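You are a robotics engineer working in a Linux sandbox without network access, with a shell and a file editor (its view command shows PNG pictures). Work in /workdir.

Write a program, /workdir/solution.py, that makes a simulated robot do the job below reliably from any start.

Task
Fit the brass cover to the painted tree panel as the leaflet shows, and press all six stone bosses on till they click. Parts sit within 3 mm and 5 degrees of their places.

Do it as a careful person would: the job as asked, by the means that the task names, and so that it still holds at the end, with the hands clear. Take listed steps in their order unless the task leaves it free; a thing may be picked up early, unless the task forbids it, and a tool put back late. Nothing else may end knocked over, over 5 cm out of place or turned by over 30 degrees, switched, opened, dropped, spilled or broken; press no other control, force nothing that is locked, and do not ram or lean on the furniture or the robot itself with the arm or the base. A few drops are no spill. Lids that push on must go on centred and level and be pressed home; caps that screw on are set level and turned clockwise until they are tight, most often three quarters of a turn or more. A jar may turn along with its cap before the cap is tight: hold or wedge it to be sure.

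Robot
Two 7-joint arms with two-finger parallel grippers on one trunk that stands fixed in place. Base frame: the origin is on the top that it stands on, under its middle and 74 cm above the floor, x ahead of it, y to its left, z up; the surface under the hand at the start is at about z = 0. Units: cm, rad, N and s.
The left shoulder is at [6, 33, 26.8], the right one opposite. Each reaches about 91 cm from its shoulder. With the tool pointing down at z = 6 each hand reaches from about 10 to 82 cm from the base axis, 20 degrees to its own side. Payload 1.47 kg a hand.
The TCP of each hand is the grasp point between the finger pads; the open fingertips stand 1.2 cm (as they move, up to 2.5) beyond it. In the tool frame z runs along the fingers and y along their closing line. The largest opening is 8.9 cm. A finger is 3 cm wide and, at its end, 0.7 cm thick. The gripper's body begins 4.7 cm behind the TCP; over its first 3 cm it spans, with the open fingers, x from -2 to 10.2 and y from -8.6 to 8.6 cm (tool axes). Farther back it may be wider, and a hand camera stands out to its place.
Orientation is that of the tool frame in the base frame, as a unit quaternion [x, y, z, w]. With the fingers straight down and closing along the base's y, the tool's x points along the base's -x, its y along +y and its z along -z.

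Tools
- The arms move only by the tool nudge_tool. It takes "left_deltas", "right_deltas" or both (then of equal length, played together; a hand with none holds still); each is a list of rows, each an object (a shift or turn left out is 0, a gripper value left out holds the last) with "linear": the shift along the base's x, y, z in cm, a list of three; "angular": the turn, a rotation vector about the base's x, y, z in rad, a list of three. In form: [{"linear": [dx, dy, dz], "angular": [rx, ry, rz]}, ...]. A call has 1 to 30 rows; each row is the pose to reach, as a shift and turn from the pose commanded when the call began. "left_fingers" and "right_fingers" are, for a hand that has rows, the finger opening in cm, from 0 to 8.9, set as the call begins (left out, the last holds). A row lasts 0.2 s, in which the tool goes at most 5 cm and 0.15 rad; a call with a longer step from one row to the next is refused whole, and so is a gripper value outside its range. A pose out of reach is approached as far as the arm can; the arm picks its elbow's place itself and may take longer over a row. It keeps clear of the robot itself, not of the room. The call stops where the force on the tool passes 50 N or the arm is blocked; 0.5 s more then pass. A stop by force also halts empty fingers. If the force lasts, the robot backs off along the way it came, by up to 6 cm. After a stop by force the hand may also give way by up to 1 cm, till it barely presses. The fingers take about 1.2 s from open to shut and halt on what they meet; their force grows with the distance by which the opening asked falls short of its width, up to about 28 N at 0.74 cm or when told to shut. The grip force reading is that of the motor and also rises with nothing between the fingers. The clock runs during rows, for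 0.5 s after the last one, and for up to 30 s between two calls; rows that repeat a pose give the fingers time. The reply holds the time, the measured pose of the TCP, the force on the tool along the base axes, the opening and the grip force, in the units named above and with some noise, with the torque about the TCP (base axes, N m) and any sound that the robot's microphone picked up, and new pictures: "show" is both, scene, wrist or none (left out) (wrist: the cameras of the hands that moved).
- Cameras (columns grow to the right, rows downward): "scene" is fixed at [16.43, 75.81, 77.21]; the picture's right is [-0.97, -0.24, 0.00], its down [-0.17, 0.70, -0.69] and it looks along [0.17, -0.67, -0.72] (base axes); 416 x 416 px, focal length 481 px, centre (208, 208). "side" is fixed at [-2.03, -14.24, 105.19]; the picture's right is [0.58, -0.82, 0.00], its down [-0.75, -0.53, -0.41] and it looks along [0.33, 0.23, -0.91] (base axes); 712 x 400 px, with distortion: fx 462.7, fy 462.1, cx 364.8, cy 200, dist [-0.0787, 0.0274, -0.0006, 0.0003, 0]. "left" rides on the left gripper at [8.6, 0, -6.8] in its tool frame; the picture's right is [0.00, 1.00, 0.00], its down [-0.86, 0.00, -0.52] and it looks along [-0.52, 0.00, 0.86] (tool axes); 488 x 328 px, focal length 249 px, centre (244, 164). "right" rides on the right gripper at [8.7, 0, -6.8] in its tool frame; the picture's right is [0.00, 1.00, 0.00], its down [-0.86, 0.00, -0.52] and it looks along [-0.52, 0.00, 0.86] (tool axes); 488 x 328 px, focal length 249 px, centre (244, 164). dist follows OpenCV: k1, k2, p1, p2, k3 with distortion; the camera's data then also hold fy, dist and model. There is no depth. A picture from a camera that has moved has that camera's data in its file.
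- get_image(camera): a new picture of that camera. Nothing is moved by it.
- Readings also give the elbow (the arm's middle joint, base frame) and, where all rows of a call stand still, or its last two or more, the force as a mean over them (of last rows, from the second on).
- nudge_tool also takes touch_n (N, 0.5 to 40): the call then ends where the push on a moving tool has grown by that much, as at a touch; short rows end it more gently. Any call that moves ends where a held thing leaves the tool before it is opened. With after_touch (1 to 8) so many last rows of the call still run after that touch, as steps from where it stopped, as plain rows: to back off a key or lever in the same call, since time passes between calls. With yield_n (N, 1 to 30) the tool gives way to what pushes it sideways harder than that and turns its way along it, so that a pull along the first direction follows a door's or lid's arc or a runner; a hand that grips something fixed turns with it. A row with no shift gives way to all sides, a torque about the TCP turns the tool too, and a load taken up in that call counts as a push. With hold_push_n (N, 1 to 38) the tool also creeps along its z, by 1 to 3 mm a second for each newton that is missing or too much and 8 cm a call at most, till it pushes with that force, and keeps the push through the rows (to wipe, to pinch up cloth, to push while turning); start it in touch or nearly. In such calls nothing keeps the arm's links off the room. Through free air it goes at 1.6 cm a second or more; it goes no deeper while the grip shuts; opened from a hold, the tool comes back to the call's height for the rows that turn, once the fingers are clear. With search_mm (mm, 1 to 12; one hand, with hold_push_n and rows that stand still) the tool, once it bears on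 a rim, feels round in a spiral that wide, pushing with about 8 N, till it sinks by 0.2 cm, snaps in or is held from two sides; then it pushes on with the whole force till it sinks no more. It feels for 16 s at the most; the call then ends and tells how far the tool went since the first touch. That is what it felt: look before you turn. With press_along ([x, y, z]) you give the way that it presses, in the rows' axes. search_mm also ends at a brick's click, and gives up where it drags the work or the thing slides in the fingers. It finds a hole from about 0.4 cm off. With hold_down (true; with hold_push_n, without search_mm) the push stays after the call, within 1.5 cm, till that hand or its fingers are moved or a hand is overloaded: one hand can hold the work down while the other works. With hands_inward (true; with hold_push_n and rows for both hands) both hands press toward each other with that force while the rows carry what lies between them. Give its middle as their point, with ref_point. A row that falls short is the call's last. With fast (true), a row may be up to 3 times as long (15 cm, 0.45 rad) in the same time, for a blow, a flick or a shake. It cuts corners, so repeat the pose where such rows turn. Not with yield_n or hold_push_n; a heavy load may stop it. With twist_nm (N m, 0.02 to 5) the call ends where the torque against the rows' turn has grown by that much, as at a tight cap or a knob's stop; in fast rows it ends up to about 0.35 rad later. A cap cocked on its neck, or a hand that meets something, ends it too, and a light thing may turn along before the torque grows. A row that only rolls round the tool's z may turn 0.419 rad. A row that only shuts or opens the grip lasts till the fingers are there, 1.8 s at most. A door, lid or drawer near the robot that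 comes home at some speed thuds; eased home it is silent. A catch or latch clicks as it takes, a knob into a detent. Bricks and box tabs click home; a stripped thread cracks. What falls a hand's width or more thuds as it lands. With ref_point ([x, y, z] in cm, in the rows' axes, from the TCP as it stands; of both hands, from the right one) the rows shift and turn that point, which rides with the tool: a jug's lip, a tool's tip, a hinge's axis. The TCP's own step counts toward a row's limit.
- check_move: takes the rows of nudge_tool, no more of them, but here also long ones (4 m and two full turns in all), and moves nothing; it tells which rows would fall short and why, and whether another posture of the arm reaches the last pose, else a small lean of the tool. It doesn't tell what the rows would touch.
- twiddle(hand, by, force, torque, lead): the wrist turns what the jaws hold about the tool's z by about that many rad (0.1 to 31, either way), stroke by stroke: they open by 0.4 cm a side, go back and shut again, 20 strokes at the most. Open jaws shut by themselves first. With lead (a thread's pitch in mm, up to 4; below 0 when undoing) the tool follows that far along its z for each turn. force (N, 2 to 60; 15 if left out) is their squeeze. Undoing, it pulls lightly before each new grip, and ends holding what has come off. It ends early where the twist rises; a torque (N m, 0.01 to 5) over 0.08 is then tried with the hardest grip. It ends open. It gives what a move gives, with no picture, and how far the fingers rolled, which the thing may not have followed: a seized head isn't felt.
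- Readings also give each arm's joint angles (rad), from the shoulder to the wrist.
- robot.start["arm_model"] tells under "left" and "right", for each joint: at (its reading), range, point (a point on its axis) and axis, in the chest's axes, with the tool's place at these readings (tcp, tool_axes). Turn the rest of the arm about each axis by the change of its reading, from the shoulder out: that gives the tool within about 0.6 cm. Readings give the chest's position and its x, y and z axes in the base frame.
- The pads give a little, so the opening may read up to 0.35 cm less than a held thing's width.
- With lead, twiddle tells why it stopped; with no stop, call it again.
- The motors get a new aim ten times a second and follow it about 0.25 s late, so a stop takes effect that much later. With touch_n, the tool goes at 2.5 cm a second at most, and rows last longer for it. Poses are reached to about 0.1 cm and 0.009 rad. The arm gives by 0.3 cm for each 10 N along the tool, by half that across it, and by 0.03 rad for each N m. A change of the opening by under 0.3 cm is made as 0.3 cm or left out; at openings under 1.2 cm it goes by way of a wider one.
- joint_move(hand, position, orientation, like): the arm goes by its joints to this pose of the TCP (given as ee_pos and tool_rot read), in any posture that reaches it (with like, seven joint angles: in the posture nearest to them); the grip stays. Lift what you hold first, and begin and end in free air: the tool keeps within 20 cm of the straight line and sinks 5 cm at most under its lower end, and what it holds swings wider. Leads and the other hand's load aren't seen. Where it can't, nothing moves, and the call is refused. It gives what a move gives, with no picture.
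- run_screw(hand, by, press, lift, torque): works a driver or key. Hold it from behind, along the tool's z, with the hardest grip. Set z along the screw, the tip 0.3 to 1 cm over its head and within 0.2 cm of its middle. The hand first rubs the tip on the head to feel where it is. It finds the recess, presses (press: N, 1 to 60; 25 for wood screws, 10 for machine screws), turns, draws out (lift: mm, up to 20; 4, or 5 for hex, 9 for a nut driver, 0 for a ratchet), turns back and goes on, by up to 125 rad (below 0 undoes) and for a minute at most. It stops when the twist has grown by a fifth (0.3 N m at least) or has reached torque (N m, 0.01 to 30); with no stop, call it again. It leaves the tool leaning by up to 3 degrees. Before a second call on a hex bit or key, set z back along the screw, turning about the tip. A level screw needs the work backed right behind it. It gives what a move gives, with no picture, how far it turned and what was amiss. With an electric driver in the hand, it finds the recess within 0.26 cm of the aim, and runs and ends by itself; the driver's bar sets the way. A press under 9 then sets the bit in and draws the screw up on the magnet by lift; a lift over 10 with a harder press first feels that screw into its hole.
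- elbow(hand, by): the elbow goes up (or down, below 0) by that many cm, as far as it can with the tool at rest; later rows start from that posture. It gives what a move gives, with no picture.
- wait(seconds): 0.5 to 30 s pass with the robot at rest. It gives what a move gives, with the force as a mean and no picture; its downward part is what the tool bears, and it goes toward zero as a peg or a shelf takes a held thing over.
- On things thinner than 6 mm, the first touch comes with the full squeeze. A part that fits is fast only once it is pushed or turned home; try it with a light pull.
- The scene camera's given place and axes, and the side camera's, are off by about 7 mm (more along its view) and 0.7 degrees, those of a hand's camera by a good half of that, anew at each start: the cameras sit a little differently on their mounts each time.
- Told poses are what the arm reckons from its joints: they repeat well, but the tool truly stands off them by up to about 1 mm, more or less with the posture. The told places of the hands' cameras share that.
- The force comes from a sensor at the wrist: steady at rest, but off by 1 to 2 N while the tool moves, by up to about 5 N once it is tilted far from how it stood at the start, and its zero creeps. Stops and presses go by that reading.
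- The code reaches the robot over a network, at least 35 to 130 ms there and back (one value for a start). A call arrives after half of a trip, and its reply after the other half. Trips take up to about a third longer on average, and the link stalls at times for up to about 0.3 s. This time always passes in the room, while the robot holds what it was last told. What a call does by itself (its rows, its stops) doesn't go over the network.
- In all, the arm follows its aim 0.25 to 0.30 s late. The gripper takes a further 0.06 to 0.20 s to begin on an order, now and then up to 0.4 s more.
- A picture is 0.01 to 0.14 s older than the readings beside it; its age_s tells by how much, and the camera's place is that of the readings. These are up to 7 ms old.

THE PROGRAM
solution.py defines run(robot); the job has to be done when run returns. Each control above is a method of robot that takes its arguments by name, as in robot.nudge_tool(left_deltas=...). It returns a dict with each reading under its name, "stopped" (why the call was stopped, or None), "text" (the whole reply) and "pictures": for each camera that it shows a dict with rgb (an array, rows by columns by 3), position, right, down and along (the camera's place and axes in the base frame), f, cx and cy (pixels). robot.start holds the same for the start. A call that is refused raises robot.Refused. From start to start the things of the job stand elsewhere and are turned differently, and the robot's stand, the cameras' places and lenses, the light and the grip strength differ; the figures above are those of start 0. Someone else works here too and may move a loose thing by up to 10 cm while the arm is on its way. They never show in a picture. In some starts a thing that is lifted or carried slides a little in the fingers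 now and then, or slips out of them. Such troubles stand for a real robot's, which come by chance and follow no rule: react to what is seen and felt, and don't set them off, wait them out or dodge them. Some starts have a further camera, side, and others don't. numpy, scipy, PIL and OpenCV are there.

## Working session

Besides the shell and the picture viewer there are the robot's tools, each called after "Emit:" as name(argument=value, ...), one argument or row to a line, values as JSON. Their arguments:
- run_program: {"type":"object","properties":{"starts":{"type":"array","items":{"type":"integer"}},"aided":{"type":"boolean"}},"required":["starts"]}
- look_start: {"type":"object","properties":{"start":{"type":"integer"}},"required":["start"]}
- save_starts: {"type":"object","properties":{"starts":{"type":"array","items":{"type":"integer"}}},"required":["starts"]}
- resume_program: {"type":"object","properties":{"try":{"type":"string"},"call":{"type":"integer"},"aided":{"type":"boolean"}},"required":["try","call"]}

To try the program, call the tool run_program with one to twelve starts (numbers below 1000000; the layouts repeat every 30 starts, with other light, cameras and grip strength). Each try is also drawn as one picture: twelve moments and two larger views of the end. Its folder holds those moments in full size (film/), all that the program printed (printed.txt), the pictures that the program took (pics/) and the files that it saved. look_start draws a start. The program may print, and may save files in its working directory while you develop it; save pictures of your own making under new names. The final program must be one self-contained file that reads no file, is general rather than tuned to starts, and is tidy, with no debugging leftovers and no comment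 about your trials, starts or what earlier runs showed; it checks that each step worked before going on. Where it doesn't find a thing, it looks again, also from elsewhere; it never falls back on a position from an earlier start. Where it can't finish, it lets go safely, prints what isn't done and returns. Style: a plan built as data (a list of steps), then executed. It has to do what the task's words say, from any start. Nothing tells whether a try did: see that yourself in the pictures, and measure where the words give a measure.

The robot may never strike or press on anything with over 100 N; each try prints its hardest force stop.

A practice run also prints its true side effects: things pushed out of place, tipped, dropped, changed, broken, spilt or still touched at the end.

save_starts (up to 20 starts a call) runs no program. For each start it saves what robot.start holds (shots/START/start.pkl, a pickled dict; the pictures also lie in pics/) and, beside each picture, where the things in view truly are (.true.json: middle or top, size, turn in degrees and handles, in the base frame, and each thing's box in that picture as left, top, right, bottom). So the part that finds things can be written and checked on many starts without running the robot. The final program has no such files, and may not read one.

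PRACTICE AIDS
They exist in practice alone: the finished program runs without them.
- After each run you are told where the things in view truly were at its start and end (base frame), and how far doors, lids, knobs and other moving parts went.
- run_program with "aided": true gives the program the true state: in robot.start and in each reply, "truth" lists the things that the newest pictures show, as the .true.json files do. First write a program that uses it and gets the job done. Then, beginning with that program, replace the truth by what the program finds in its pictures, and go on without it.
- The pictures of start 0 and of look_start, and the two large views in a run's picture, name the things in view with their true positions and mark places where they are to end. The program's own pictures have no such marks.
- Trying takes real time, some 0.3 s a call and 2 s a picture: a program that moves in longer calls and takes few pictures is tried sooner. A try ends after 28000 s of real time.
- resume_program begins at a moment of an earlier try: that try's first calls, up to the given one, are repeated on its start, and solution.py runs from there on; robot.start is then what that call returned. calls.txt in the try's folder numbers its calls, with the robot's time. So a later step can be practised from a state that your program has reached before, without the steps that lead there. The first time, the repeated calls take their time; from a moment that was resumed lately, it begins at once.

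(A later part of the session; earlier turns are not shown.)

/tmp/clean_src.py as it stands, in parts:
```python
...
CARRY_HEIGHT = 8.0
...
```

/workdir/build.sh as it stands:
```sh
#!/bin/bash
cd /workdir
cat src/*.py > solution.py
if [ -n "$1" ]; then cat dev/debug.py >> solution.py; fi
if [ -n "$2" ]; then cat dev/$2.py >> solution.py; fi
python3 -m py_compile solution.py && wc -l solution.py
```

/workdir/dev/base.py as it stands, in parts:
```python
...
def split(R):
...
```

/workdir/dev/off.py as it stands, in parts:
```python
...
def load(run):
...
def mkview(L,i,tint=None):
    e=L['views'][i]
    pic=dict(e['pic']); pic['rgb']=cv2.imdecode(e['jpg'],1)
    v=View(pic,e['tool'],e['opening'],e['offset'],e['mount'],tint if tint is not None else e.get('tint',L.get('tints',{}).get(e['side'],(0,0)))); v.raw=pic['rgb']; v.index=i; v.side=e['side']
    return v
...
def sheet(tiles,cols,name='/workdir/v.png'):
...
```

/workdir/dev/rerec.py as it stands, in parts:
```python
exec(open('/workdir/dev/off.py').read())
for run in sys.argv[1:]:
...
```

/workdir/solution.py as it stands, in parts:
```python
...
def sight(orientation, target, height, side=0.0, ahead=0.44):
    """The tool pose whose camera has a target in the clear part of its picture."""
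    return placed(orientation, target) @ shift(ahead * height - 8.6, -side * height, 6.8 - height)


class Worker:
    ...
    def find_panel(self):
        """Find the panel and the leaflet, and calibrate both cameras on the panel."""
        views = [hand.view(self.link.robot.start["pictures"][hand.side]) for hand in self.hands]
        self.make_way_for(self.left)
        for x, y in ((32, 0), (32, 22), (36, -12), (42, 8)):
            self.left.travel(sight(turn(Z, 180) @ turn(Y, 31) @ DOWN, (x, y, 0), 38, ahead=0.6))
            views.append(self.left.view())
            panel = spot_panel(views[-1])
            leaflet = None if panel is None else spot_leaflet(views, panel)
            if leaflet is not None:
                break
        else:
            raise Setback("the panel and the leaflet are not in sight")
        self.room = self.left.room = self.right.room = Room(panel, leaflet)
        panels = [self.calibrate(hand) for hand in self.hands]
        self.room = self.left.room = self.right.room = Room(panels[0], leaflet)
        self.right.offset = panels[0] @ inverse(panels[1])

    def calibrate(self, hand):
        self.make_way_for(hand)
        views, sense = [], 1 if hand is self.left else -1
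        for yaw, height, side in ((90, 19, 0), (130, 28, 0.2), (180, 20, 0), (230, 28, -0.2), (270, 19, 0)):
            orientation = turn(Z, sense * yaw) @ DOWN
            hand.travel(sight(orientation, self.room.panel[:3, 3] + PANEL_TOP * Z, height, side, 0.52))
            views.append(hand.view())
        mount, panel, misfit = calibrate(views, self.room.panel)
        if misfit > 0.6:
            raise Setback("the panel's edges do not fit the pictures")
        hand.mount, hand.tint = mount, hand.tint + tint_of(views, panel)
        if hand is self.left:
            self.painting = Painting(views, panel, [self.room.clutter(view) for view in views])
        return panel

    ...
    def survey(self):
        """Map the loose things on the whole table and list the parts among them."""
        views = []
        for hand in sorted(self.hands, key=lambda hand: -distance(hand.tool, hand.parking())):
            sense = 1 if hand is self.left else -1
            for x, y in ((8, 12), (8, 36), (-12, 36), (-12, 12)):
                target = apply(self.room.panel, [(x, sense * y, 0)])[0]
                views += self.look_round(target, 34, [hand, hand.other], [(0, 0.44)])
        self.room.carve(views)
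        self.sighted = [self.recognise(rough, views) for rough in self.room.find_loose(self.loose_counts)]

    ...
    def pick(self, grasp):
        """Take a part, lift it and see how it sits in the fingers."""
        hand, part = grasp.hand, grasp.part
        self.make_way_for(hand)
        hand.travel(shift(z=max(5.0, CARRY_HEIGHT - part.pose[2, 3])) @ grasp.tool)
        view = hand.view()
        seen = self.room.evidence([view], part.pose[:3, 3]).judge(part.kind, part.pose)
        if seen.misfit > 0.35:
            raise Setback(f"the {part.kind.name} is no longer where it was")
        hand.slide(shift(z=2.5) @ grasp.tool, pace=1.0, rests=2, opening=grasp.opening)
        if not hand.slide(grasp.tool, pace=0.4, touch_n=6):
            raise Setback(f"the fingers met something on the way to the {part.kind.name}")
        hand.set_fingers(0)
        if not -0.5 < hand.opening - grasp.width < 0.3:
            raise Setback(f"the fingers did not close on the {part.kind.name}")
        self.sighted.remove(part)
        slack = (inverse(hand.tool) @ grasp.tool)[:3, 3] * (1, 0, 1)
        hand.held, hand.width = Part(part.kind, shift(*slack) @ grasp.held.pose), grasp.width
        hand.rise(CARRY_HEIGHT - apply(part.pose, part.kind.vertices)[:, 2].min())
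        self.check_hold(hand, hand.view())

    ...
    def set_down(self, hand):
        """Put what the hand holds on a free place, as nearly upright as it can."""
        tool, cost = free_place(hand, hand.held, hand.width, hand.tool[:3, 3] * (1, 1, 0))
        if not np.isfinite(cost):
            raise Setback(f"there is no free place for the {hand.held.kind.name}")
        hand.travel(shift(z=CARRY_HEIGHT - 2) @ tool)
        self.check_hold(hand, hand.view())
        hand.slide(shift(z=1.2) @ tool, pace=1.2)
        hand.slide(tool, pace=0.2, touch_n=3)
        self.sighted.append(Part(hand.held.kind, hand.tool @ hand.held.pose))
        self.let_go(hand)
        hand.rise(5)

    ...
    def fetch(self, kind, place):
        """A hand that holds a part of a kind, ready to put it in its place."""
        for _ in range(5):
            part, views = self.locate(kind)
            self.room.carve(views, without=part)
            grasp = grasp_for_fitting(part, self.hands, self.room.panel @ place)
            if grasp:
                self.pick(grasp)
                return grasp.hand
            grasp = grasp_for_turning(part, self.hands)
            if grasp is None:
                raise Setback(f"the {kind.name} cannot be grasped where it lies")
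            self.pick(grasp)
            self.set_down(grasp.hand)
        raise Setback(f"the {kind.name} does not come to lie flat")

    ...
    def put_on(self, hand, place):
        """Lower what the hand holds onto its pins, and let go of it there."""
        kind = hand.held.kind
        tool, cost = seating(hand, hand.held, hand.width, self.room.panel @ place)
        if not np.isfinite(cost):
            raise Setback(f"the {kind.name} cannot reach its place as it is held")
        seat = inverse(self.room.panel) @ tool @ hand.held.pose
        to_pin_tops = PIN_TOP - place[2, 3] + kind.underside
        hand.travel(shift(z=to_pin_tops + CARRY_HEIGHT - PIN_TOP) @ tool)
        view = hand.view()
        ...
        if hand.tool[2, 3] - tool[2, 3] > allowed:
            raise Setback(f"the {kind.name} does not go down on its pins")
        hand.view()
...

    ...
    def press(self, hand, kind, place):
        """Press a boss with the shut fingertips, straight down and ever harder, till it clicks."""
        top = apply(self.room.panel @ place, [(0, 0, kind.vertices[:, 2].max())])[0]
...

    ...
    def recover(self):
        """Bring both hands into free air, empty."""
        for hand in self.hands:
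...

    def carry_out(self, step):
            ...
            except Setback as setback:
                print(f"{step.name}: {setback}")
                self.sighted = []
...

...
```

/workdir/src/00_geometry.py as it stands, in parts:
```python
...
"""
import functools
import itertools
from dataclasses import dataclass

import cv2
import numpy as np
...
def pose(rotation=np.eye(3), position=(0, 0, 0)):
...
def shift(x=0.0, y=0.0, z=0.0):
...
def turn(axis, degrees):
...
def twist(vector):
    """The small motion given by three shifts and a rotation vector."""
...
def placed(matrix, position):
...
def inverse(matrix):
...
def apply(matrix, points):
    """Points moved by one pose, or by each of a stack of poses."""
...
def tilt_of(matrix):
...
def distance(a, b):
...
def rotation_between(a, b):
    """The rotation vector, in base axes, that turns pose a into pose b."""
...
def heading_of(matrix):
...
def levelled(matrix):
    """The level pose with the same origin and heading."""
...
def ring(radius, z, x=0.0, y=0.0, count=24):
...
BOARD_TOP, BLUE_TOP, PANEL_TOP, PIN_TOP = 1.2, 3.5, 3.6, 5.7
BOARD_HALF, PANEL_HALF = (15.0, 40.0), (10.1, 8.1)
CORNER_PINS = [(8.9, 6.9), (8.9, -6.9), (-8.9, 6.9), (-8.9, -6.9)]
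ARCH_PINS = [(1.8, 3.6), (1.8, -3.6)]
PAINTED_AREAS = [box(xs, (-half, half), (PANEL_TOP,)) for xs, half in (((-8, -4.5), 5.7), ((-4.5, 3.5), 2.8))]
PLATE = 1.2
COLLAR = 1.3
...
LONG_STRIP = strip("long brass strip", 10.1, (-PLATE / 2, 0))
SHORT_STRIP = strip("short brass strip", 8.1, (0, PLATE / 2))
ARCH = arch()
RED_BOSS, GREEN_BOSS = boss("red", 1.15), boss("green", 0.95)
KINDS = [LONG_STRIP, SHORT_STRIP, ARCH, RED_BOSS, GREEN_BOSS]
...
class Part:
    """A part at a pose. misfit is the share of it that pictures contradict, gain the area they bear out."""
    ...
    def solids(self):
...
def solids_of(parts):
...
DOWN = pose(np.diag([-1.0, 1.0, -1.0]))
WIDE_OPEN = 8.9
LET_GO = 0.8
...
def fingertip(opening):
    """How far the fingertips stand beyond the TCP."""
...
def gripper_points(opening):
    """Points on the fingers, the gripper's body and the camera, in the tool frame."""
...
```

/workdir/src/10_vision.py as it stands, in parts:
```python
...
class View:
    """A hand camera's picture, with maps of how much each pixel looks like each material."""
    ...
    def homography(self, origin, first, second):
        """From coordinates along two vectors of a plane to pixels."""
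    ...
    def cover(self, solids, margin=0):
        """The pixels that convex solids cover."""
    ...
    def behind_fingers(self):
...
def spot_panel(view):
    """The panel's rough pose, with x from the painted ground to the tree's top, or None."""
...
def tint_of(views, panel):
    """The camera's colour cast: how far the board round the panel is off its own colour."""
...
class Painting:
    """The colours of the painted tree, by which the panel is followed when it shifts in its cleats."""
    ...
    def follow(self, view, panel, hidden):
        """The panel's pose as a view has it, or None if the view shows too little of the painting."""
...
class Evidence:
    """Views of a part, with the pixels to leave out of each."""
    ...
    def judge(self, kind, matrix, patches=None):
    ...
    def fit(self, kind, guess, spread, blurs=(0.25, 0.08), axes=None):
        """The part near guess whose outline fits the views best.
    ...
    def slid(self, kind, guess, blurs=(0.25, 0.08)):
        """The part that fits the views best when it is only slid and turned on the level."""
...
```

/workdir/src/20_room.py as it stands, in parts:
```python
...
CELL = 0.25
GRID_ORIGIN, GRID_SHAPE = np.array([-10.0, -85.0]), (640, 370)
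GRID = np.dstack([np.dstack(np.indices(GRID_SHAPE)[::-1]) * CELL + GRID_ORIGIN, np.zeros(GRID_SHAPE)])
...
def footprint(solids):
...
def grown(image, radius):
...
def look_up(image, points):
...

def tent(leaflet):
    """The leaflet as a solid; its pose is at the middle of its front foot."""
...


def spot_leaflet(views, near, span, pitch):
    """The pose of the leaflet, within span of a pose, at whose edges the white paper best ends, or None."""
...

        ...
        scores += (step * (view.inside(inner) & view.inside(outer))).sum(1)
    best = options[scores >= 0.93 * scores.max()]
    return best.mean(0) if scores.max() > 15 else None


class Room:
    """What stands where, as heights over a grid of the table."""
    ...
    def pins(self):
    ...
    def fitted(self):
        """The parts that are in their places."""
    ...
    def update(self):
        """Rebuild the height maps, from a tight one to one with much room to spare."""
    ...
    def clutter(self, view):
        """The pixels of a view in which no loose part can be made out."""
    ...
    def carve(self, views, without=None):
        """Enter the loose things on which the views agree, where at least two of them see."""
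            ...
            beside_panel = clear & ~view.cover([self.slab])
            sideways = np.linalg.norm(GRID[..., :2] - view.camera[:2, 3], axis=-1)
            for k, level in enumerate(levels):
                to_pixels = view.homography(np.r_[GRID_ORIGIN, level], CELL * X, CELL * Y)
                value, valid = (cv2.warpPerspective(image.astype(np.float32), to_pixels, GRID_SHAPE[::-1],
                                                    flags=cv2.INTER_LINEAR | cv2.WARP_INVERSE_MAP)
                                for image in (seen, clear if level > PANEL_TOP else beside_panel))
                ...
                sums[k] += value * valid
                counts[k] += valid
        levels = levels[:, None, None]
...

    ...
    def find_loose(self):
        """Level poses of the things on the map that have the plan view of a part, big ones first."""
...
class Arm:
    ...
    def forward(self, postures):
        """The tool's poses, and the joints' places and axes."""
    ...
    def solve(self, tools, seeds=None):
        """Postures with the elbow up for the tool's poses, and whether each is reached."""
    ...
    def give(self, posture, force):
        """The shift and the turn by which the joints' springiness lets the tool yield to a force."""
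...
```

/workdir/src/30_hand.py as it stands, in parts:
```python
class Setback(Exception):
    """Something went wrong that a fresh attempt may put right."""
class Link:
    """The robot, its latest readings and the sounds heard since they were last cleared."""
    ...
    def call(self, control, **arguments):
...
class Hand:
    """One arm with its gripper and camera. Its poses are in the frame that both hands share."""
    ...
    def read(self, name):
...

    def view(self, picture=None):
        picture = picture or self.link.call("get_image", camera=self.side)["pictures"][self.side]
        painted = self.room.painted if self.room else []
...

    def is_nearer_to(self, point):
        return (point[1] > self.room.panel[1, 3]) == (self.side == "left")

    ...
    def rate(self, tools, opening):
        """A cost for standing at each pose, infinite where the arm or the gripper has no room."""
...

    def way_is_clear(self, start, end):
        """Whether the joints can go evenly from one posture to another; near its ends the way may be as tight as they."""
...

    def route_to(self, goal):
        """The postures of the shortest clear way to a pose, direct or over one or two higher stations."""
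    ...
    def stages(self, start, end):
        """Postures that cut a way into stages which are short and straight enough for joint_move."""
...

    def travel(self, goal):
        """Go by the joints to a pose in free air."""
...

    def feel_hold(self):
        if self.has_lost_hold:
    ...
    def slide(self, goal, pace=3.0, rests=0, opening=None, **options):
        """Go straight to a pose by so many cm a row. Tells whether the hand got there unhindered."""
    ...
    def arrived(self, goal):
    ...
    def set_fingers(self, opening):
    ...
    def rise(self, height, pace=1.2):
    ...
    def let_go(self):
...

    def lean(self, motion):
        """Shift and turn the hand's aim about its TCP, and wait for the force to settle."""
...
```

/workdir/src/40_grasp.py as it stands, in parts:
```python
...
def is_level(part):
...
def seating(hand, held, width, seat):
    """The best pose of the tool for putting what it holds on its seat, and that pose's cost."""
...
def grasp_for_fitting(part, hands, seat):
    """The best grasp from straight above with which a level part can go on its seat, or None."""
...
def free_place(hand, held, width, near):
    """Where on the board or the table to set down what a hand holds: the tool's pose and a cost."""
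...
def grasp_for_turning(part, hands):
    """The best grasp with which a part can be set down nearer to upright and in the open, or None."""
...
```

```bash
cd /workdir && python3 - <<'E'
def sub(path, old, new, count=1):
    s=open(path).read()
    assert s.count(old)>=1, (path, old[:60])
    open(path,'w').write(s.replace(old,new,count))
def between(path, a, b, new):
    s=open(path).read()
    i=s.index(a); j=len(s) if b is None else s.index(b,i)
    open(path,'w').write(s[:i]+new+s[j:])
H='src/30_hand.py'
between(H,'    def travel(self, goal):','    def feel_hold','''    @contextlib.contextmanager
    def trying(self, goal):
        """Remember a pose at which something goes wrong, so that others are preferred next time."""
        try:
            yield
        except Setback:
            if not self.has_lost_hold:
                self.mishaps.append(goal)
            raise

    def travel(self, goal):
        """Go by the joints to a pose in free air."""
        with self.trying(goal):
            route = self.route_to(goal)
            postures = np.vstack([self.stages(start, end) for start, end in zip(route, route[1:])])
            for told, posture in zip([*self.arm.forward(postures)[0][:-1], inverse(self.offset) @ goal], postures):
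                self.link.call("joint_move", hand=self.side, position=told[:3, 3].tolist(), like=posture.tolist(),
                               orientation=Rotation.from_matrix(told[:3, :3]).as_quat().tolist())
                self.feel_hold()
                if not self.arrived(self.offset @ told):
                    raise Setback(f"the {self.side} hand was stopped on its way: {self.link.reading['stopped']}")

    def park(self):
        if distance(self.tool, self.parking) > 2:
            self.travel(self.parking)

''')
between(H,'    def lean(self',None,'''    def bear(self, force):
        """Move the hand's aim so that the force on the tool comes to the given one."""
        motion = self.arm.give(self.posture, self.force - force)
        self.slide(placed(twist(motion) @ self.tool, self.tool[:3, 3] + motion[:3]), pace=0.2, rests=2)
''')
sub('src/00_geometry.py','import functools\n','import contextlib\nimport functools\n')
E
cat > src/50_work.py <<'E'


# ---------------------------------------------------------------- looking

SURVEYS = [(34, [(8, 12), (8, 36), (-12, 36), (-12, 12)]),
           (30, [(0, 4), (12, 14), (18, 32), (6, 44), (-14, 42), (-6, 26), (-18, 14)]),
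           (38, [(-8, 0), (12, 2), (22, 28), (16, 46), (-4, 48), (2, 24), (-20, 24)])]


def sight(orientation, target, height, side=0.0, ahead=0.44):
    """The tool pose whose camera has a target in the clear part of its picture."""
    return placed(orientation, target) @ shift(ahead * height - 8.6, -side * height, 6.8 - height)


class Observer:
    """Finds the panel and the parts, and keeps the map of the room up to date."""

    def __init__(self, link):
        self.link = link
        self.left, self.right = self.hands = [Hand(link, side) for side in ("left", "right")]
        self.left.other, self.right.other = self.right, self.left
        self.room = self.painting = None
        self.loose_counts = {LONG_STRIP: 2, SHORT_STRIP: 2, ARCH: 1, RED_BOSS: 4, GREEN_BOSS: 2}
        self.sighted = []

    def set_room(self, panel, leaflet):
        self.room = self.left.room = self.right.room = Room(panel, leaflet)

    def find_panel(self):
        """Find the panel and the leaflet roughly, from high up."""
        self.right.park()
        views = []
        for x, y in ((32, 0), (32, 22), (36, -12), (42, 8), (28, 10)):
            self.left.travel(sight(turn(Z, 180) @ turn(Y, 31) @ DOWN, (x, y, 0), 38, ahead=0.6))
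            views.append(self.left.view())
            panel = spot_panel(views[-1])
            leaflet = None if panel is None else spot_leaflet(views, panel, ((12, 26), (-20, 20)), 0.5)
            if leaflet is not None:
                return self.set_room(panel, leaflet)
        raise Setback("the panel and the leaflet are not in sight")

    def calibrate(self, side):
        """Calibrate a hand's camera on the panel. The left hand's view of the panel sets the shared frame."""
        hand, sense = (self.left, 1) if side == "left" else (self.right, -1)
        hand.other.park()
        views, target = [], self.room.panel[:3, 3] + PANEL_TOP * Z
        for yaw, height, aside in ((90, 19, 0), (130, 28, 0.2), (180, 20, 0), (230, 28, -0.2), (270, 19, 0)):
            tools = np.array([sight(turn(Z, sense * yaw + change) @ DOWN, target, height, aside, 0.52)
                              for change in (0, 20, -20)])
            hand.travel(tools[np.argmin(hand.rate(tools, WIDE_OPEN) + (0, 2, 2))])
            views.append(hand.view())
        mount, panel, misfit = calibrate(views, self.room.panel)
        if misfit > 0.6:
            hand.mishaps.append(hand.tool)
            raise Setback("the panel's edges do not fit the pictures")
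        hand.mount, hand.tint = mount, hand.tint + tint_of(views, panel)
        if hand is self.left:
            leaflet = spot_leaflet(views, placed(panel, self.room.leaflet[:3, 3]), ((-2, 2), (-2, 2)), 0.2)
            self.set_room(panel, self.room.leaflet if leaflet is None else leaflet)
            self.painting = Painting(views, panel, [self.room.clutter(view) for view in views])
        else:
            hand.offset = self.room.panel @ inverse(panel)

    def hands_for(self, point):
        return sorted(self.hands, key=lambda hand: not hand.is_nearer_to(point))

    def look_round(self, target, height, angles, yaws=range(0, 360, 30), hands=None):
        """Views of a point at some angles (aside, ahead), by the first hand that can take them."""
        stances = [(turn(Z, yaw) @ turn(Y, pitch) @ DOWN, abs(pitch) / 12) for pitch in (0, 15, -15, 30) for yaw in yaws]
        tools = np.array([sight(orientation, target, height, *angle) for orientation, _ in stances for angle in angles])
        for hand in hands or self.hands_for(target):
            ratings = hand.rate(shift(z=-1) @ tools, WIDE_OPEN) + hand.detours(tools)
            costs = ratings.reshape(len(stances), -1).mean(1) + [cost for _, cost in stances]
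            if np.isfinite(costs.min()):
                hand.other.park()
                if hand.opening < WIDE_OPEN - 1:
                    hand.set_fingers(WIDE_OPEN)
                views = []
                for tool in tools.reshape(len(stances), -1, 4, 4)[costs.argmin()]:
                    hand.travel(tool)
                    views.append(hand.view())
                return views
        return []

    def survey(self, height, spots):
        """Map the loose things on the whole table and list the parts among them."""
        views = []
        for hand in sorted(self.hands, key=lambda hand: -distance(hand.tool, hand.parking)):
            for x, y in spots:
                target = apply(self.room.panel, [(x, y if hand is self.left else -y, 0)])[0]
                views += self.look_round(target, height, [(0, 0.44)], hands=[hand, hand.other])
        self.room.carve(views)
        self.sighted = [self.recognise(rough, views) for rough in self.room.find_loose() if self.kinds_like(rough)]

    def kinds_like(self, part):
        return [kind for kind in KINDS if kind.form == part.kind.form and self.loose_counts[kind]]

    def recognise(self, rough, views):
        return self.room.recognise(self.kinds_like(rough), levelled(rough.pose), views)

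    def inspect(self, sighted):
        """Look closely at a sighted part and map what stands round it. Gives the part, or None, and the views."""
        position = sighted.pose[:3, 3]
        if sighted.kind.form == "strip":
            yaws = [heading_of(sighted.pose) + end + aside for end in (0, 180) for aside in (0, 20, -20, 45, -45, 90)]
            views = self.look_round(position, 24, [(0.38, 0.47), (-0.38, 0.47)], yaws)
        else:
            views = self.look_round(position, 18, [(0.38, 0.5), (-0.38, 0.5), (0, 0.4 if sighted.kind is ARCH else 0.15)])
        self.sighted.remove(sighted)
        if views:
            self.room.carve(views)
            part = self.recognise(sighted, views)
            if part.misfit < 0.2 and part.gain > 0.3 * part.kind.area * len(views):
                self.sighted.append(part)
                return part, views
        return None, views

    def loose_parts(self, kind):
        """Closely seen parts of a kind with their views, the handiest first, surveying anew from other places."""
        def order(part):
            return not look_up(self.room.on_panel, part.pose[:3, 3]), part.kind is not kind, not is_level(part)

        for survey in [None] + SURVEYS:
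            if survey:
                self.survey(*survey)
            for sighted in sorted((part for part in self.sighted if part.kind.form == kind.form), key=order):
                part, views = self.inspect(sighted)
                if part is None and survey is None:
                    break
                if part and part.kind is kind:
                    yield part, views

    def follow_panel(self, hand, view):
        held = [apply(hand.tool, solid) for solid in hand.held.solids()] if hand.held else []
        panel = self.painting.follow(view, self.room.panel, self.room.clutter(view) | view.cover(held, 5))
        if panel is not None:
            self.room.panel = panel

    def measure_hold(self, hand, view, tolerance):
        """See how a part sits in the fingers, and take note if that is not as known."""
        kind, tool = hand.held.kind, hand.tool
        evidence = Evidence([view], [self.room.clutter(view) | view.cover(solids_of(self.sighted), 4)])
        spread = (0.5, 0.5, 0.03, 0.003, 0.003, 0.05 * (kind.form != "boss"))
        part = evidence.fit(kind, tool @ hand.held.pose, spread)
        if part.misfit < 0.2 and distance(part.pose, tool @ hand.held.pose) > tolerance:
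            hand.held = Part(kind, inverse(tool) @ part.pose)

    def shows_in_place(self, views, kind, place):
        part = Part(kind, self.room.panel @ place)
        ignored = [view.behind_fingers() | (self.room.clutter(view) & ~view.cover(part.solids())) for view in views]
        return Evidence(views, ignored).judge(kind, part.pose).misfit < 0.35


# ---------------------------------------------------------------- handling

PRESS_FORCES = (12, 25, 34, 41, 46, 49, 55, 62)


class Worker(Observer):
    """Carries out the steps of the plan."""

    def pick(self, grasp):
        """Take a part, lift it and see how it sits in the fingers."""
        hand, part = grasp.hand, grasp.part
        hand.other.park()
        if abs(hand.opening - grasp.opening) > 0.3:
            hand.set_fingers(grasp.opening)
        hand.travel(shift(z=max(5.0, CARRY_HEIGHT - part.pose[2, 3])) @ grasp.tool)
        seen = self.room.evidence([hand.view()], part.pose[:3, 3]).slid(part.kind, part.pose)
        if seen.misfit > 0.3 or distance(seen.pose, part.pose) > 0.8:
            raise Setback(f"the {part.kind.name} is no longer where it was")
        tool = seen.pose @ inverse(part.pose) @ grasp.tool
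        with hand.trying(tool):
            hand.slide(shift(z=2.5) @ tool, pace=1.0)
            if not hand.slide(tool, pace=0.4, touch_n=6):
                raise Setback(f"the fingers met something on the way to the {part.kind.name}")
            hand.set_fingers(0)
            if not -0.5 < hand.opening - grasp.width < 0.3:
                raise Setback(f"the fingers did not close on the {part.kind.name}")
        self.sighted.remove(part)
        slack = (inverse(hand.tool) @ tool)[:3, 3] * (1, 0, 1)
        hand.held, hand.width = Part(part.kind, shift(*slack) @ grasp.held.pose), grasp.width
        hand.rise(CARRY_HEIGHT - apply(part.pose, part.kind.vertices)[:, 2].min())
        self.measure_hold(hand, hand.view(), 0)

    def set_down(self, hand):
        """Put what the hand holds on a free place, as nearly upright as it can."""
        name = hand.held.kind.name
        tool, cost = free_place(hand, hand.held, hand.width, hand.tool[:3, 3] * (1, 1, 0))
        if not np.isfinite(cost):
            raise Setback(f"there is no free place for the {name}")
        hand.travel(shift(z=CARRY_HEIGHT - 2) @ tool)
        with hand.trying(tool):
            hand.slide(shift(z=2.5) @ tool, pace=1.2)
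            hand.slide(tool, pace=0.25, touch_n=3)
            if distance(hand.tool, tool) > 1.1:
                raise Setback(f"the place for the {name} is not free")
        self.sighted.append(Part(hand.held.kind, hand.tool @ hand.held.pose))
        hand.let_go()
        hand.rise(5)

    def choose_grasp(self, kind, place):
        """A grasp on a loose part of a kind, and whether the part can go straight to its place with it."""
        for part, views in self.loose_parts(kind):
            self.room.carve(views, without=part)
            fitting = grasp_for_fitting(part, self.hands, self.room.panel @ place)
            grasp = fitting or grasp_for_turning(part, self.hands)
            if grasp:
                return grasp, grasp is fitting
            self.room.carve(views)
        raise Setback(f"no {kind.name} lies where it can be grasped")

    def fetch(self, kind, place):
        """A hand that holds a part of a kind, ready to put it in its place."""
        for _ in range(6):
            grasp, fits = self.choose_grasp(kind, place)
            self.pick(grasp)
            if fits:
                return grasp.hand
            self.set_down(grasp.hand)
        raise Setback(f"the {kind.name} does not come to lie flat")

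    def line_up(self, hand, place):
        """Carry a part over its pins. Gives the tool's pose at which it will be seated."""
        tool, cost = seating(hand, hand.held, hand.width, self.room.panel @ place)
        if not np.isfinite(cost):
            raise Setback(f"the {hand.held.kind.name} cannot reach its place as it is held")
        seat = inverse(self.room.panel) @ tool @ hand.held.pose
        hand.travel(shift(z=CARRY_HEIGHT - place[2, 3] + hand.held.kind.underside) @ tool)
        view = hand.view()
        self.measure_hold(hand, view, 0.25)
        self.follow_panel(hand, view)
        return self.room.panel @ seat @ inverse(hand.held.pose)

    def lower(self, hand, tool, place):
        """Lower a part onto its pins, feeling for them if it catches. Tells whether it is down."""
        def is_down():
            return hand.tool[2, 3] - tool[2, 3] < (0.4 if kind.form == "boss" else 0.25)

        kind = hand.held.kind
        for gap in (1.0, 0.35):
            hand.slide(shift(z=PIN_TOP - place[2, 3] + kind.underside + gap) @ tool, pace=0.5)
        self.link.sounds.clear()
        hand.slide(shift(z=-0.5) @ tool, pace=0.12, touch_n=7)
        if not is_down():
            hand.slide(hand.tool, rests=2, search_mm=3, hold_push_n=10)
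        return is_down()

    def put_on(self, kind, place):
        """Fetch a part, set it on its pins and see that it stays there."""
        hand = self.fetch(kind, place)
        for _ in range(2):
            if self.lower(hand, self.line_up(hand, place), place):
                break
            hand.rise(3)
        else:
            raise Setback(f"the {kind.name} does not go down on its pins")
        hand.let_go()
        hand.rise(4)
        view = hand.view()
        self.follow_panel(hand, view)
        if not self.shows_in_place([view], kind, place):
            raise Setback(f"the {kind.name} is not in its place")
        self.room.places.append((kind, place))
        self.loose_counts[kind] -= 1
        self.room.update()

    def has_clicked(self):
        return any(word in sound for sound in self.link.sounds for word in ("snap", "click"))

    def press(self, kind, place):
        """Press a boss with the shut fingertips, straight down and ever harder, till it clicks."""
        if self.has_clicked():
            return
        top = self.room.panel @ place @ shift(z=kind.vertices[:, 2].max() + fingertip(0))
        tools = np.array([top @ turn(Z, yaw) @ DOWN for yaw in range(0, 360, 15)])
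        options = [(cost + 3 * (distance(hand.tool, top) > 15), hand, tool) for hand in self.hands
                   for tool, cost in zip(tools, hand.rate(shift(z=1) @ tools, 0) + hand.detours(tools))]
        _, hand, tool = min(options, key=lambda option: option[0])
        hand.other.park()
        hand.set_fingers(0)
        hand.travel(shift(z=3) @ tool)
        with hand.trying(tool):
            hand.slide(shift(z=0.6) @ tool, pace=1.0, rests=2)
            unloaded = hand.force
            hand.slide(shift(z=-0.6) @ tool, pace=0.12, touch_n=4)
            for force in PRESS_FORCES:
                if not self.has_clicked():
                    hand.bear(unloaded + force * Z)
            hand.bear(unloaded)
            hand.rise(5)
            if not self.has_clicked():
                raise Setback(f"the {kind.name} does not click")

    def check_cover(self):
        """Look at the whole panel once more."""
        views = self.look_round(self.room.panel[:3, 3] + PANEL_TOP * Z, 28, [(0.2, 0.44), (-0.2, 0.44)])
        for kind, place in self.room.places:
            if not self.shows_in_place(views, kind, place):
                raise Setback(f"a {kind.name} is out of its place")

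    def recover(self):
        """Bring both hands into free air, empty."""
        for hand in self.hands:
            if hand.has_lost_hold:
                hand.held = None
            if hand.tool[2, 3] < 11:
                if not hand.held:
                    hand.set_fingers(min(WIDE_OPEN, hand.opening + LET_GO))
                hand.rise(11.5 - hand.tool[2, 3])
            if hand.held:
                self.set_down(hand)

    def stand_clear(self):
        """Let go of whatever is still held, on the spot if need be, and park both hands."""
        for _ in range(3):
            with contextlib.suppress(Setback):
                self.recover()
        for hand in self.hands:
            with contextlib.suppress(Setback):
                if hand.held:
                    hand.slide(shift(z=-hand.tool[2, 3]) @ hand.tool, pace=0.5, touch_n=3)
                    hand.let_go()
                    hand.rise(8)
                hand.park()

    def carry_out(self, step):
        """Do one step, with fresh attempts after setbacks. Tells whether it is done."""
        for _ in range(step.attempts):
            try:
                self.recover()
                step.action(self, *step.arguments)
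                return True
            except Setback as setback:
                print(f"{step.name}: {setback}")
                self.sighted = []
        return False
E
cat > src/60_plan.py <<'E'


# ---------------------------------------------------------------- the plan

@dataclass
class Step:
    """One step: a method of Worker, its arguments and how often it may be attempted."""
    name: str
    action: Callable
    arguments: tuple = ()
    attempts: int = 3


def build_plan():
    """The preparations, then the leaflet's steps in its order. Places are in the panel's frame."""
    def plate(name, kind, x, y, yaw=0):
        place = shift(x, y, PANEL_TOP + PLATE / 2) @ turn(Z, yaw)
        return [Step(f"lay the {name}", Worker.put_on, (kind, place), 8)]

    def bosses(names, kind, pins):
        places = [shift(*pin, PANEL_TOP + PLATE + COLLAR / 2) for pin in pins]
        return [Step(f"{verb} the {name} {kind.name}", action, (kind, place), attempts)
                for name, place in zip(names, places)
                for verb, action, attempts in (("set", Worker.put_on, 8), ("press", Worker.press, 3))]

    x, y = CORNER_PINS[0]
    return [
        Step("find the panel", Worker.find_panel),
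        Step("calibrate the left camera", Worker.calibrate, ("left",)),
        Step("calibrate the right camera", Worker.calibrate, ("right",)),
        *plate("right long strip", LONG_STRIP, 0, -y),
        *plate("left long strip", LONG_STRIP, 0, y),
        *plate("top short strip", SHORT_STRIP, x, 0, 90),
        *plate("bottom short strip", SHORT_STRIP, -x, 0, 90),
        *bosses(("top left", "top right", "bottom left", "bottom right"), RED_BOSS, CORNER_PINS),
        *plate("arch", ARCH, ARCH_PINS[0][0], 0),
        *bosses(("left", "right"), GREEN_BOSS, ARCH_PINS),
        Step("check the cover", Worker.check_cover),
    ]


def run(robot):
    worker, undone = Worker(Link(robot)), build_plan()
    while undone and worker.carry_out(undone[0]):
        undone.pop(0)
    worker.stand_clear()
    print("Not done: " + "; ".join(step.name for step in undone) if undone else "The cover is fitted.")
E
python3 - <<'E'
def sub(path, old, new, count=1):
    s=open(path).read()
    assert s.count(old)>=1, (path, old[:60])
    open(path,'w').write(s.replace(old,new,count))
sub('/workdir/src/00_geometry.py','from dataclasses import dataclass\n','from dataclasses import dataclass\nfrom typing import Callable\n')
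sub('/workdir/src/30_hand.py','''    def way_is_clear''','''    def detours(self, tools):
        """A cost for how far each pose is from the arm's present posture."""
        return 0.3 * np.abs(self.arm.solve(tools)[0] - self.posture).max(1)

    def way_is_clear''')
E
cat > dev/debug.py <<'E'


# ======== DEV ONLY ========
import pickle as _pk, time as _tm, traceback as _tb
np.set_printoptions(suppress=True, linewidth=200, precision=2)
_LOG = {'views': [], 'fits': []}
_T0 = _tm.time()
_S = {'truth': None, 'depth': 0, 'n': 0, 'side': 'left'}
def _say(*a):
    print(*a, flush=True)
def _desc(T):
    return '%s yaw %.1f tilt %.1f' % (np.round(T[:3, 3], 2), heading_of(T), tilt_of(T))
def _hook(cls, name):
    def deco(f):
        old = cls[name] if isinstance(cls, dict) else getattr(cls, name)
        new = lambda *a, **k: f(old, *a, **k)
        cls.__setitem__(name, new) if isinstance(cls, dict) else setattr(cls, name, new)
    return deco
def _true(kind, T):
    tr = _S['truth']
    things = tr['things'] if isinstance(tr, dict) else tr or []
    things = [t for t in things if isinstance(t, dict) and any(w in t['name'] for w in ('strip', 'boss', 'arch'))]
    if not things: return None, ''
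    v = apply(T, kind.vertices); mid = apply(T, [(kind.vertices.min(0) + kind.vertices.max(0)) / 2])[0]
    t = min(things, key=lambda t: np.linalg.norm(np.array(t['centre']) - mid))
    return np.array(t['centre']) - mid, '%s yaw %s tilt %s' % (t['name'][:7], t['yaw'], t['tilt'])
@_hook(Hand, 'view')
def _(old, self):
    r = self.link.call("get_image", camera=self.side); picture = r["pictures"][self.side]; _S['truth'] = truth = r.get('truth')
    v = View(picture, self.tool, self.opening, self.offset, self.mount, self.tint, self.room.painted if self.room else [])
    v.index = len(_LOG['views'])
    _LOG['views'].append(dict(side=self.side, jpg=cv2.imencode('.png', picture['rgb'])[1], pic={k: x for k, x in picture.items() if k != 'rgb'}, tool=self.tool, opening=self.opening, offset=self.offset, mount=self.mount, tint=self.tint, truth=truth, time=self.link.reading['time'], panel=self.room and self.room.panel, places=self.room and [(k.name, p) for k, p in self.room.places], held=self.held and (self.held.kind.name, self.held.pose)))
    return v
@_hook(Link, 'call')
def _(old, self, control, **k):
    _S['n'] += 1
    r = old(self, control, **k)
    if control != 'get_image' and 'time' in r:
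        side = _S['side'] = k.get('hand') or ('left' if 'left_deltas' in k else 'right' if 'right_deltas' in k else _S['side'])
        opts = {a: (round(b, 2) if isinstance(b, float) else b) for a, b in k.items() if a not in ('left_deltas', 'right_deltas', 'position', 'orientation', 'like', 'hand')}
        extra = [l for l in r['text'].split('\n') if not l.startswith(('left', 'right', 'time', 'chest', 'head pan', 'truth'))]
        _say('   .%d t%.0f %s %s %s -> %s F%s w%.2f %s' % (_S['n'], r['time'], control[:5], side[0], opts or '', r[side + '_ee_pos'], r[side + '_wrist_force'], r[side + '_gripper_width'], ' | '.join(e[:70] for e in extra)))
    return r
@_hook(globals(), 'calibrate')
def _(old, views, panel):
    m, p, e = old(views, panel)
    _say('CAL mount', np.round(m[:3, 3], 3), np.round(np.degrees(Rotation.from_matrix(m[:3, :3]).as_rotvec()), 2), 'panel', _desc(p), 'misfit %.3f' % e)
    return m, p, e
@_hook(Room, '__init__')
def _(old, self, panel, leaflet):
    old(self, panel, leaflet); _LOG['panel'] = panel; _LOG['leaflet'] = leaflet
    _say('ROOM panel', _desc(panel), 'leaflet', leaflet[:2, 3] - panel[:2, 3])
@_hook(Evidence, 'fit')
def _(old, self, kind, guess, *a, **k):
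    p = old(self, kind, guess, *a, **k)
    if not _S['depth']:
        _LOG['fits'].append(dict(how='fit', kind=kind.name, guess=guess, views=[v.index for v in self.views], pose=p.pose, misfit=p.misfit, ignored=[np.packbits(m) for m in self.ignored]))
        _say(' FIT#%d' % (len(_LOG['fits']) - 1), kind.name, [v.index for v in self.views], _desc(p.pose), 'moved', np.round((inverse(guess) @ p.pose)[:3, 3], 2), np.round(np.degrees(rotation_between(np.eye(4), inverse(guess) @ p.pose)), 1), 'misfit %.3f gain %.2f' % (p.misfit, p.gain / kind.area / len(self.views)))
    return p
@_hook(Observer, 'recognise')
def _(old, self, rough, views):
    _S['depth'] += 1; t = _tm.time()
    p = old(self, rough, views)
    _S['depth'] -= 1
    _LOG['fits'].append(dict(how='rec', kind=p.kind.name, guess=levelled(rough.pose), views=[v.index for v in views], pose=p.pose, misfit=p.misfit))
    _say((' REC#%d' if len(views) < 4 else ' SUR#%d') % (len(_LOG['fits']) - 1), p.kind.name, 'v%d' % views[0].index, _desc(p.pose), 'misfit %.3f gain %.2f' % (p.misfit, p.gain / p.kind.area / len(views)), *(('TRUE', *_true(p.kind, p.pose)) if len(views) < 4 else ()))
    return p
@_hook(Observer, 'measure_hold')
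def _(old, self, hand, view, *a):
    before = hand.held.pose
    r = old(self, hand, view, *a)
    d, s = _true(hand.held.kind, hand.tool @ hand.held.pose)
    _say(' HOLD', hand.held.kind.name, 'v%d' % view.index, a, 'changed', np.round(hand.held.pose[:3, 3] - before[:3, 3], 2), 'tilt %.1f' % tilt_of(hand.tool @ hand.held.pose), 'ERR(tool)', None if d is None else np.round(d @ hand.tool[:3, :3], 2), s)
    return r
@_hook(Worker, 'pick')
def _(old, self, g):
    _say('PICK', g.hand.side, g.part.kind.name, 'tool', _desc(g.tool), 'held', _desc(g.held.pose), 'open %.1f cost %.1f' % (g.opening, g.cost))
    return old(self, g)
@_hook(Worker, 'lower')
def _(old, self, hand, tool, place):
    r = old(self, hand, tool, place)
    _say(' DEPTH', r, np.round(hand.tool[:3, 3] - tool[:3, 3], 2))
    return r
@_hook(Setback, '__init__')
def _(old, self, *a):
    old(self, *a); _say('SETBACK', *a)
@_hook(Painting, 'follow')
def _(old, self, view, panel, hidden):
    r = old(self, view, panel, hidden)
    _say(' PANEL v%d' % view.index, None if r is None else _desc(r))
    return r
@_hook(Worker, 'carry_out')
def _(old, self, step):
    _say('STEP', step.name, 't%.0f' % self.link.reading['time'])
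    return old(self, step)
@_hook(Evidence, 'judge')
def _(old, self, kind, matrix, patches=None):
    p = old(self, kind, matrix, patches)
    if patches is None:
        _LOG['fits'].append(dict(how='judge', kind=kind.name, guess=matrix, views=[v.index for v in self.views], pose=p.pose, misfit=p.misfit, ignored=[np.packbits(m) for m in self.ignored]))
        _say(' JUDGE#%d' % (len(_LOG['fits']) - 1), kind.name, [v.index for v in self.views], 'misfit %.3f gain %.2f' % (p.misfit, p.gain / kind.area / len(self.views)))
    return p
@_hook(globals(), 'free_place')
def _(old, hand, held, width, near):
    T, c = old(hand, held, width, near)
    _say(' FREE', None if T is None else (_desc(T), _desc(T @ held.pose)), '%.1f' % c)
    return T, c
def _wrap(body):
    def wrapped(robot):
        try:
            body(robot)
        except Exception:
            _say(_tb.format_exc())
        _pk.dump(_LOG, open('log.pkl', 'wb'))
        _say('real %.0f s, cpu %.0f s' % (_tm.time() - _T0, _tm.process_time()))
        _say(' ' * 2500)
    return wrapped
if 'run' in globals():
    run = _wrap(run)
E
python3 - <<'E'
def sub(path, old, new, count=1):
    s=open(path).read()
    assert s.count(old)>=1, (path, old[:60])
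    open(path,'w').write(s.replace(old,new,count))
sub('/workdir/src/30_hand.py','''    def view(self, picture=None):
        picture = picture or self.link''','''    def view(self):
        picture = self.link''')
sub('/workdir/dev/off.py',"(0,0)))); v.raw","(0,0))),[apply(L['panel'],a) for a in PAINTED_AREAS]); v.raw")
E
./build.sh dev
```

```text
1771 solution.py
```

```bash
cd /workdir && cat > /tmp/a.py <<'E'
exec(open('/workdir/dev/off.py').read())
for s in (0,1,2,11,12,13,14,15,16,20,22,23):
    L=load(f'10.{s}')
    v=mkview(L,2); p=spot_panel(v)
    lf=spot_leaflet([v],p,((12,26),(-20,20)),0.5)
    vs=[mkview(L,i) for i in range(3,8)]
    m,panel,e=calibrate(vs,p)
    l2=None if lf is None else spot_leaflet(vs,placed(panel,lf[:3,3]),((-2,2),(-2,2)),0.2)
    room=Room(L['panel'],L['leaflet']); room.carve([mkview(L,i) for i in range(13,21)])
    t=time.time(); f=room.find_loose()
    print(s,None if lf is None else lf[:2,3]-panel[:2,3],None if l2 is None else l2[:2,3]-panel[:2,3],'%.2f'%e,' '.join('%s%.2f'%(q.kind.name[0],1-q.misfit) for q in f),'%.1fs'%(time.time()-t))
print(len(gripper_points(4.2)))
T=[]
for i,k in ((82,1),(23,2),(15,2)):
    L=load(f'10.{k}'); v=mkview(L,i); im=v.raw.copy(); m=v.behind_fingers(); im[m]=im[m]//2+np.array([0,0,100],np.uint8); T.append(cv2.convertScaleAbs(im[128:],alpha=1.6))
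sheet(T,3)
E
python3 /tmp/a.py
```

```text
0 [16.16 -0.66] [16.47 -0.1 ] 0.15 l1.00 s1.00 s1.00 l0.99 b0.82 g0.96 g0.96 g0.95 g0.94 g0.90 g0.88 0.7s
1 [16.41  0.7 ] [16.41  0.03] 0.16 s1.00 s1.00 l1.00 s0.94 b0.90 g1.00 g1.00 g0.98 g0.95 g0.82 g0.80 0.7s
2 [16.83 -5.05] [16.73 -5.15] 0.16 s1.00 s1.00 l1.00 l0.95 b0.78 g0.99 g0.99 g0.98 g0.97 g0.85 g0.83 0.7s
11 [17.1   0.53] [16.49  0.13] 0.13 s0.99 l0.99 l0.99 s0.95 b0.93 g0.99 g0.98 g0.97 g0.94 g0.91 g0.87 0.7s
12 None None 0.25 s1.00 s1.00 l1.00 l0.98 b0.97 g0.99 g0.99 g0.99 g0.98 g0.88 g0.87 0.7s
13 [16.44 -0.02] [16.44 -0.01] 0.18 s1.00 l1.00 l0.99 b0.84 g0.99 g0.98 g0.97 g0.97 g0.93 g0.92 g0.65 g0.94 0.6s
14 [16.24 -0.09] [16.44  0.11] 0.19 s1.00 l1.00 l1.00 s0.95 b0.95 g0.99 g0.99 g0.98 g0.97 g0.88 g0.86 0.8s
15 [16.2  -5.38] [16.6 -5.3] 0.17 s1.00 s1.00 l0.99 l0.94 b0.97 g0.99 g0.97 g0.95 g0.93 g0.93 g0.86 0.7s
16 [15.45  0.41] [16.35  0.02] 0.13 s1.00 l1.00 s1.00 l0.98 b0.96 g0.99 g0.98 g0.96 g0.96 g0.88 g0.80 0.9s
20 [16.51 -0.11] [16.51 -0.05] 0.13 s1.00 l0.99 s0.98 l0.95 b0.88 g0.99 g0.99 g0.98 g0.88 g0.87 g0.69 0.9s
22 [16.32 -0.03] [16.32 -0.33] 0.24 l1.00 s1.00 s1.00 l1.00 b0.89 g0.99 g0.99 g0.99 g0.96 g0.91 g0.87 0.7s
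23 [14.99 -0.01] [15.16  0.63] 0.18 s1.00 l0.99 l0.98 s0.79 b0.94 g0.98 g0.98 g0.98 g0.97 g0.85 g0.82 0.6s
453
```

View /workdir/v.png

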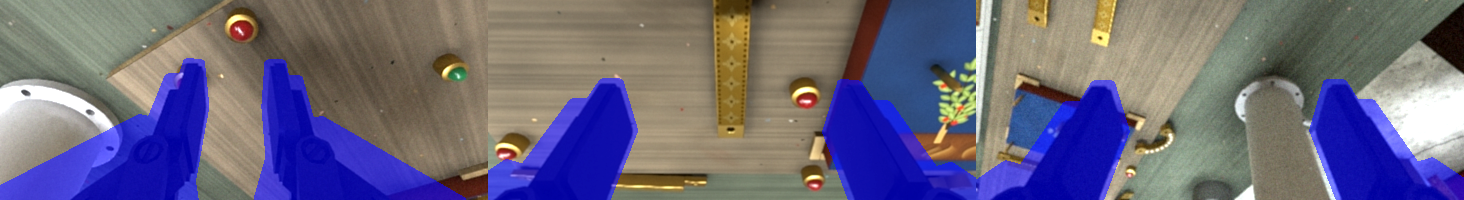

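```bash
cd /workdir && cat > /tmp/a.py <<'E'
exec(open('/workdir/dev/off.py').read())
T=[]
for s in (13,23,1):
    L=load(f'10.{s}')
    room=Room(L['panel'],L['leaflet'])
    vs=[mkview(L,i) for i in range(13,21)]
    room.carve(vs)
    o=room.outlines[130:570,70:290].T[::-1,::-1]
    T.append(np.dstack([o*255]*3).astype(np.uint8))
L=load('10.13')
for i in (17,18,13):
    v=mkview(L,i); T.append(cv2.resize(v.raw,(440,296))[:220])
sheet(T,3)
E
python3 /tmp/a.py
```

```text
(no output)
```

View /workdir/v.png

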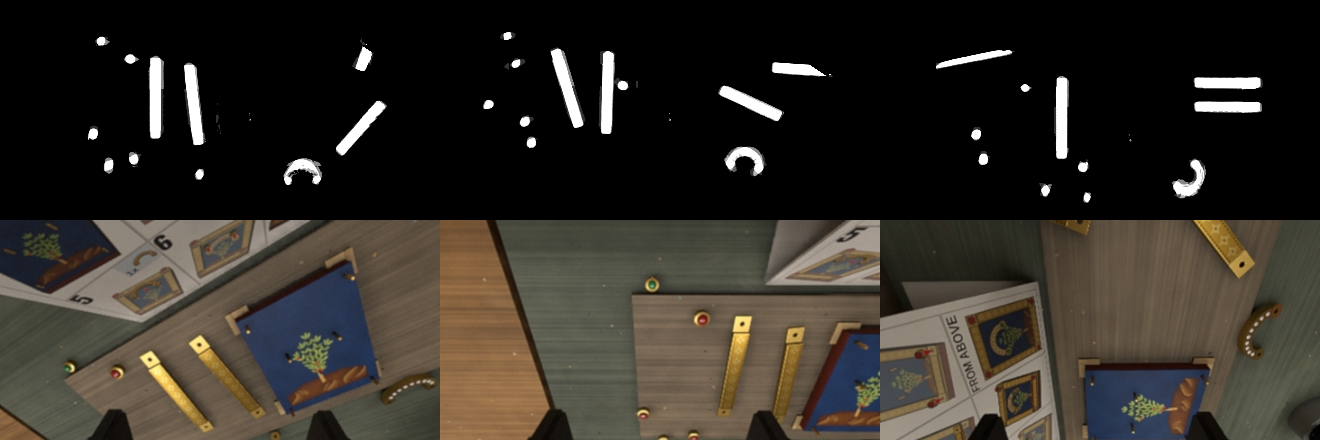

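```bash
cd /workdir && cat > dev/ed.py <<'E'
def sub(path, old, new, count=1):
    s=open(path).read()
    assert s.count(old)>=1, (path, old[:60])
    open(path,'w').write(s.replace(old,new,count))
def between(path, a, b, new):
    s=open(path).read()
    i=s.index(a); j=len(s) if b is None else s.index(b,i)
    open(path,'w').write(s[:i]+new+s[j:])
G,V,R,H,P,W,N=['/workdir/src/'+n+'.py' for n in '00_geometry 10_vision 20_room 30_hand 40_grasp 50_work 60_plan'.split()]
E
python3 - <<'E'
exec(open('/workdir/dev/ed.py').read())
between(W,'SURVEYS = ','def sight','''SURVEYS = [(34, 7), (28, 12), (38, 20)]


''')
between(W,'    def find_panel','    def calibrate','''    def find_panel(self):
        """Find the panel roughly, from high up. Till it is measured, the leaflet is taken to touch the board."""
        self.right.park()
        for x, y in ((32, 0), (32, 18), (36, -14), (42, 6), (26, 8)):
            self.left.travel(sight(turn(Z, 180) @ turn(Y, 31) @ DOWN, (x, y, 0), 38, ahead=0.6))
            panel = spot_panel(self.left.view())
            if panel is not None:
                return self.set_room(panel, panel @ shift(BOARD_HALF[0]))
        raise Setback("the panel is not in sight")

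''')
sub(W,'''            leaflet = spot_leaflet(views, placed(panel, self.room.leaflet[:3, 3]), ((-2, 2), (-2, 2)), 0.2)
            self.set_room(panel, self.room.leaflet if leaflet is None else leaflet)
''','''            self.set_room(panel, self.room.leaflet)
''')
sub(W,'''    def hands_for(self''','''    def find_leaflet(self):
        views, edge = [], self.room.panel @ shift(BOARD_HALF[0])
        for y in (-10, 10, 0, -20):
            views += self.look_round(apply(edge, [(-2, y, 0)])[0], 34, [(0, 0.44)], (0, 30, -30), self.hands[::-1])
            leaflet = spot_leaflet(views, edge, ((-2, 12), (-20, 20)), 0.5) if len(views) > 1 else None
            if leaflet is not None:
                return self.set_room(self.room.panel, spot_leaflet(views, leaflet, ((-1, 1), (-1, 1)), 0.2))
        raise Setback("the leaflet is not in sight")

    def hands_for(self''')
between(W,'    def survey(self','    def kinds_like','''    def survey(self, height, margin):
        """See every place within a margin of the board thrice, map the loose things and list the parts among them."""
        room, views = self.room, []
        lacking = 3 * grown(room.on_board, margin) * room.on_table * (room.heights[-1] < 7)
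        for hand in sorted(self.hands, key=lambda hand: -distance(hand.tool, hand.parking)):
            for _ in range(9):
                need = cv2.GaussianBlur(lacking * hand.is_nearer_to(GRID), (0, 0), 5 / CELL)
                if need.max() < 0.3:
                    break
                target = GRID[np.unravel_index(need.argmax(), GRID_SHAPE)]
                looks = self.look_round(target, height, [(0, 0.44)], hands=[hand, hand.other])
                seen = [on_grid(view, ~room.clutter(view), 2.0) > 0.99 for view in looks]
                seen.append(np.linalg.norm(GRID - target, axis=-1) < 6)
                lacking = np.maximum(lacking - np.any(seen, 0), 0)
                views += looks
        room.carve(views)
        self.sighted = [self.recognise(rough, views) for rough in room.find_loose() if self.kinds_like(rough)]

''')
sub(H,'return (point[1] > self.room.panel[1, 3])','return (point[..., 1] > self.room.panel[1, 3])')
sub(R,'''def tent(leaflet)''','''def on_grid(view, image, level):
    """What a map of a view shows over each cell, at a level; 0 where the view is too oblique."""
    to_pixels = view.homography(np.r_[GRID_ORIGIN, level], CELL * X, CELL * Y)
    values = cv2.warpPerspective(image.astype(np.float32), to_pixels, GRID_SHAPE[::-1],
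                                 flags=cv2.INTER_LINEAR | cv2.WARP_INVERSE_MAP)
    steep = footprint([ring(1.3 * (view.camera[2, 3] - level), level, *view.camera[:2, 3])])
    return values * steep


def tent(leaflet)''')
between(R,'            sideways = np.linalg.norm(GRID','                counts[k] += valid','''            for k, level in enumerate(levels):
                valid = on_grid(view, clear if level > PANEL_TOP else beside_panel, level) > 0.99
                sums[k] += on_grid(view, seen, level) * valid
''')
sub(N,'''        *plate("right long''','''        Step("find the leaflet", Worker.find_leaflet),
        *plate("right long''')
sub(R,'''    best = options[scores >= 0.93 * scores.max()]
    return best.mean(0) if scores.max() > 15 else None
''','''    return options[scores >= 0.93 * scores.max()].mean(0) if scores.max() > 15 else None
''')
sub(W,'''            if leaflet is not None:
                return self.set_room(self.room.panel, spot_leaflet(views, leaflet, ((-1, 1), (-1, 1)), 0.2))
''','''            leaflet = None if leaflet is None else spot_leaflet(views, leaflet, ((-1, 1), (-1, 1)), 0.2)
            if leaflet is not None:
                return self.set_room(self.room.panel, leaflet)
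''')
E
./build.sh dev
```

```text
1787 solution.py
```

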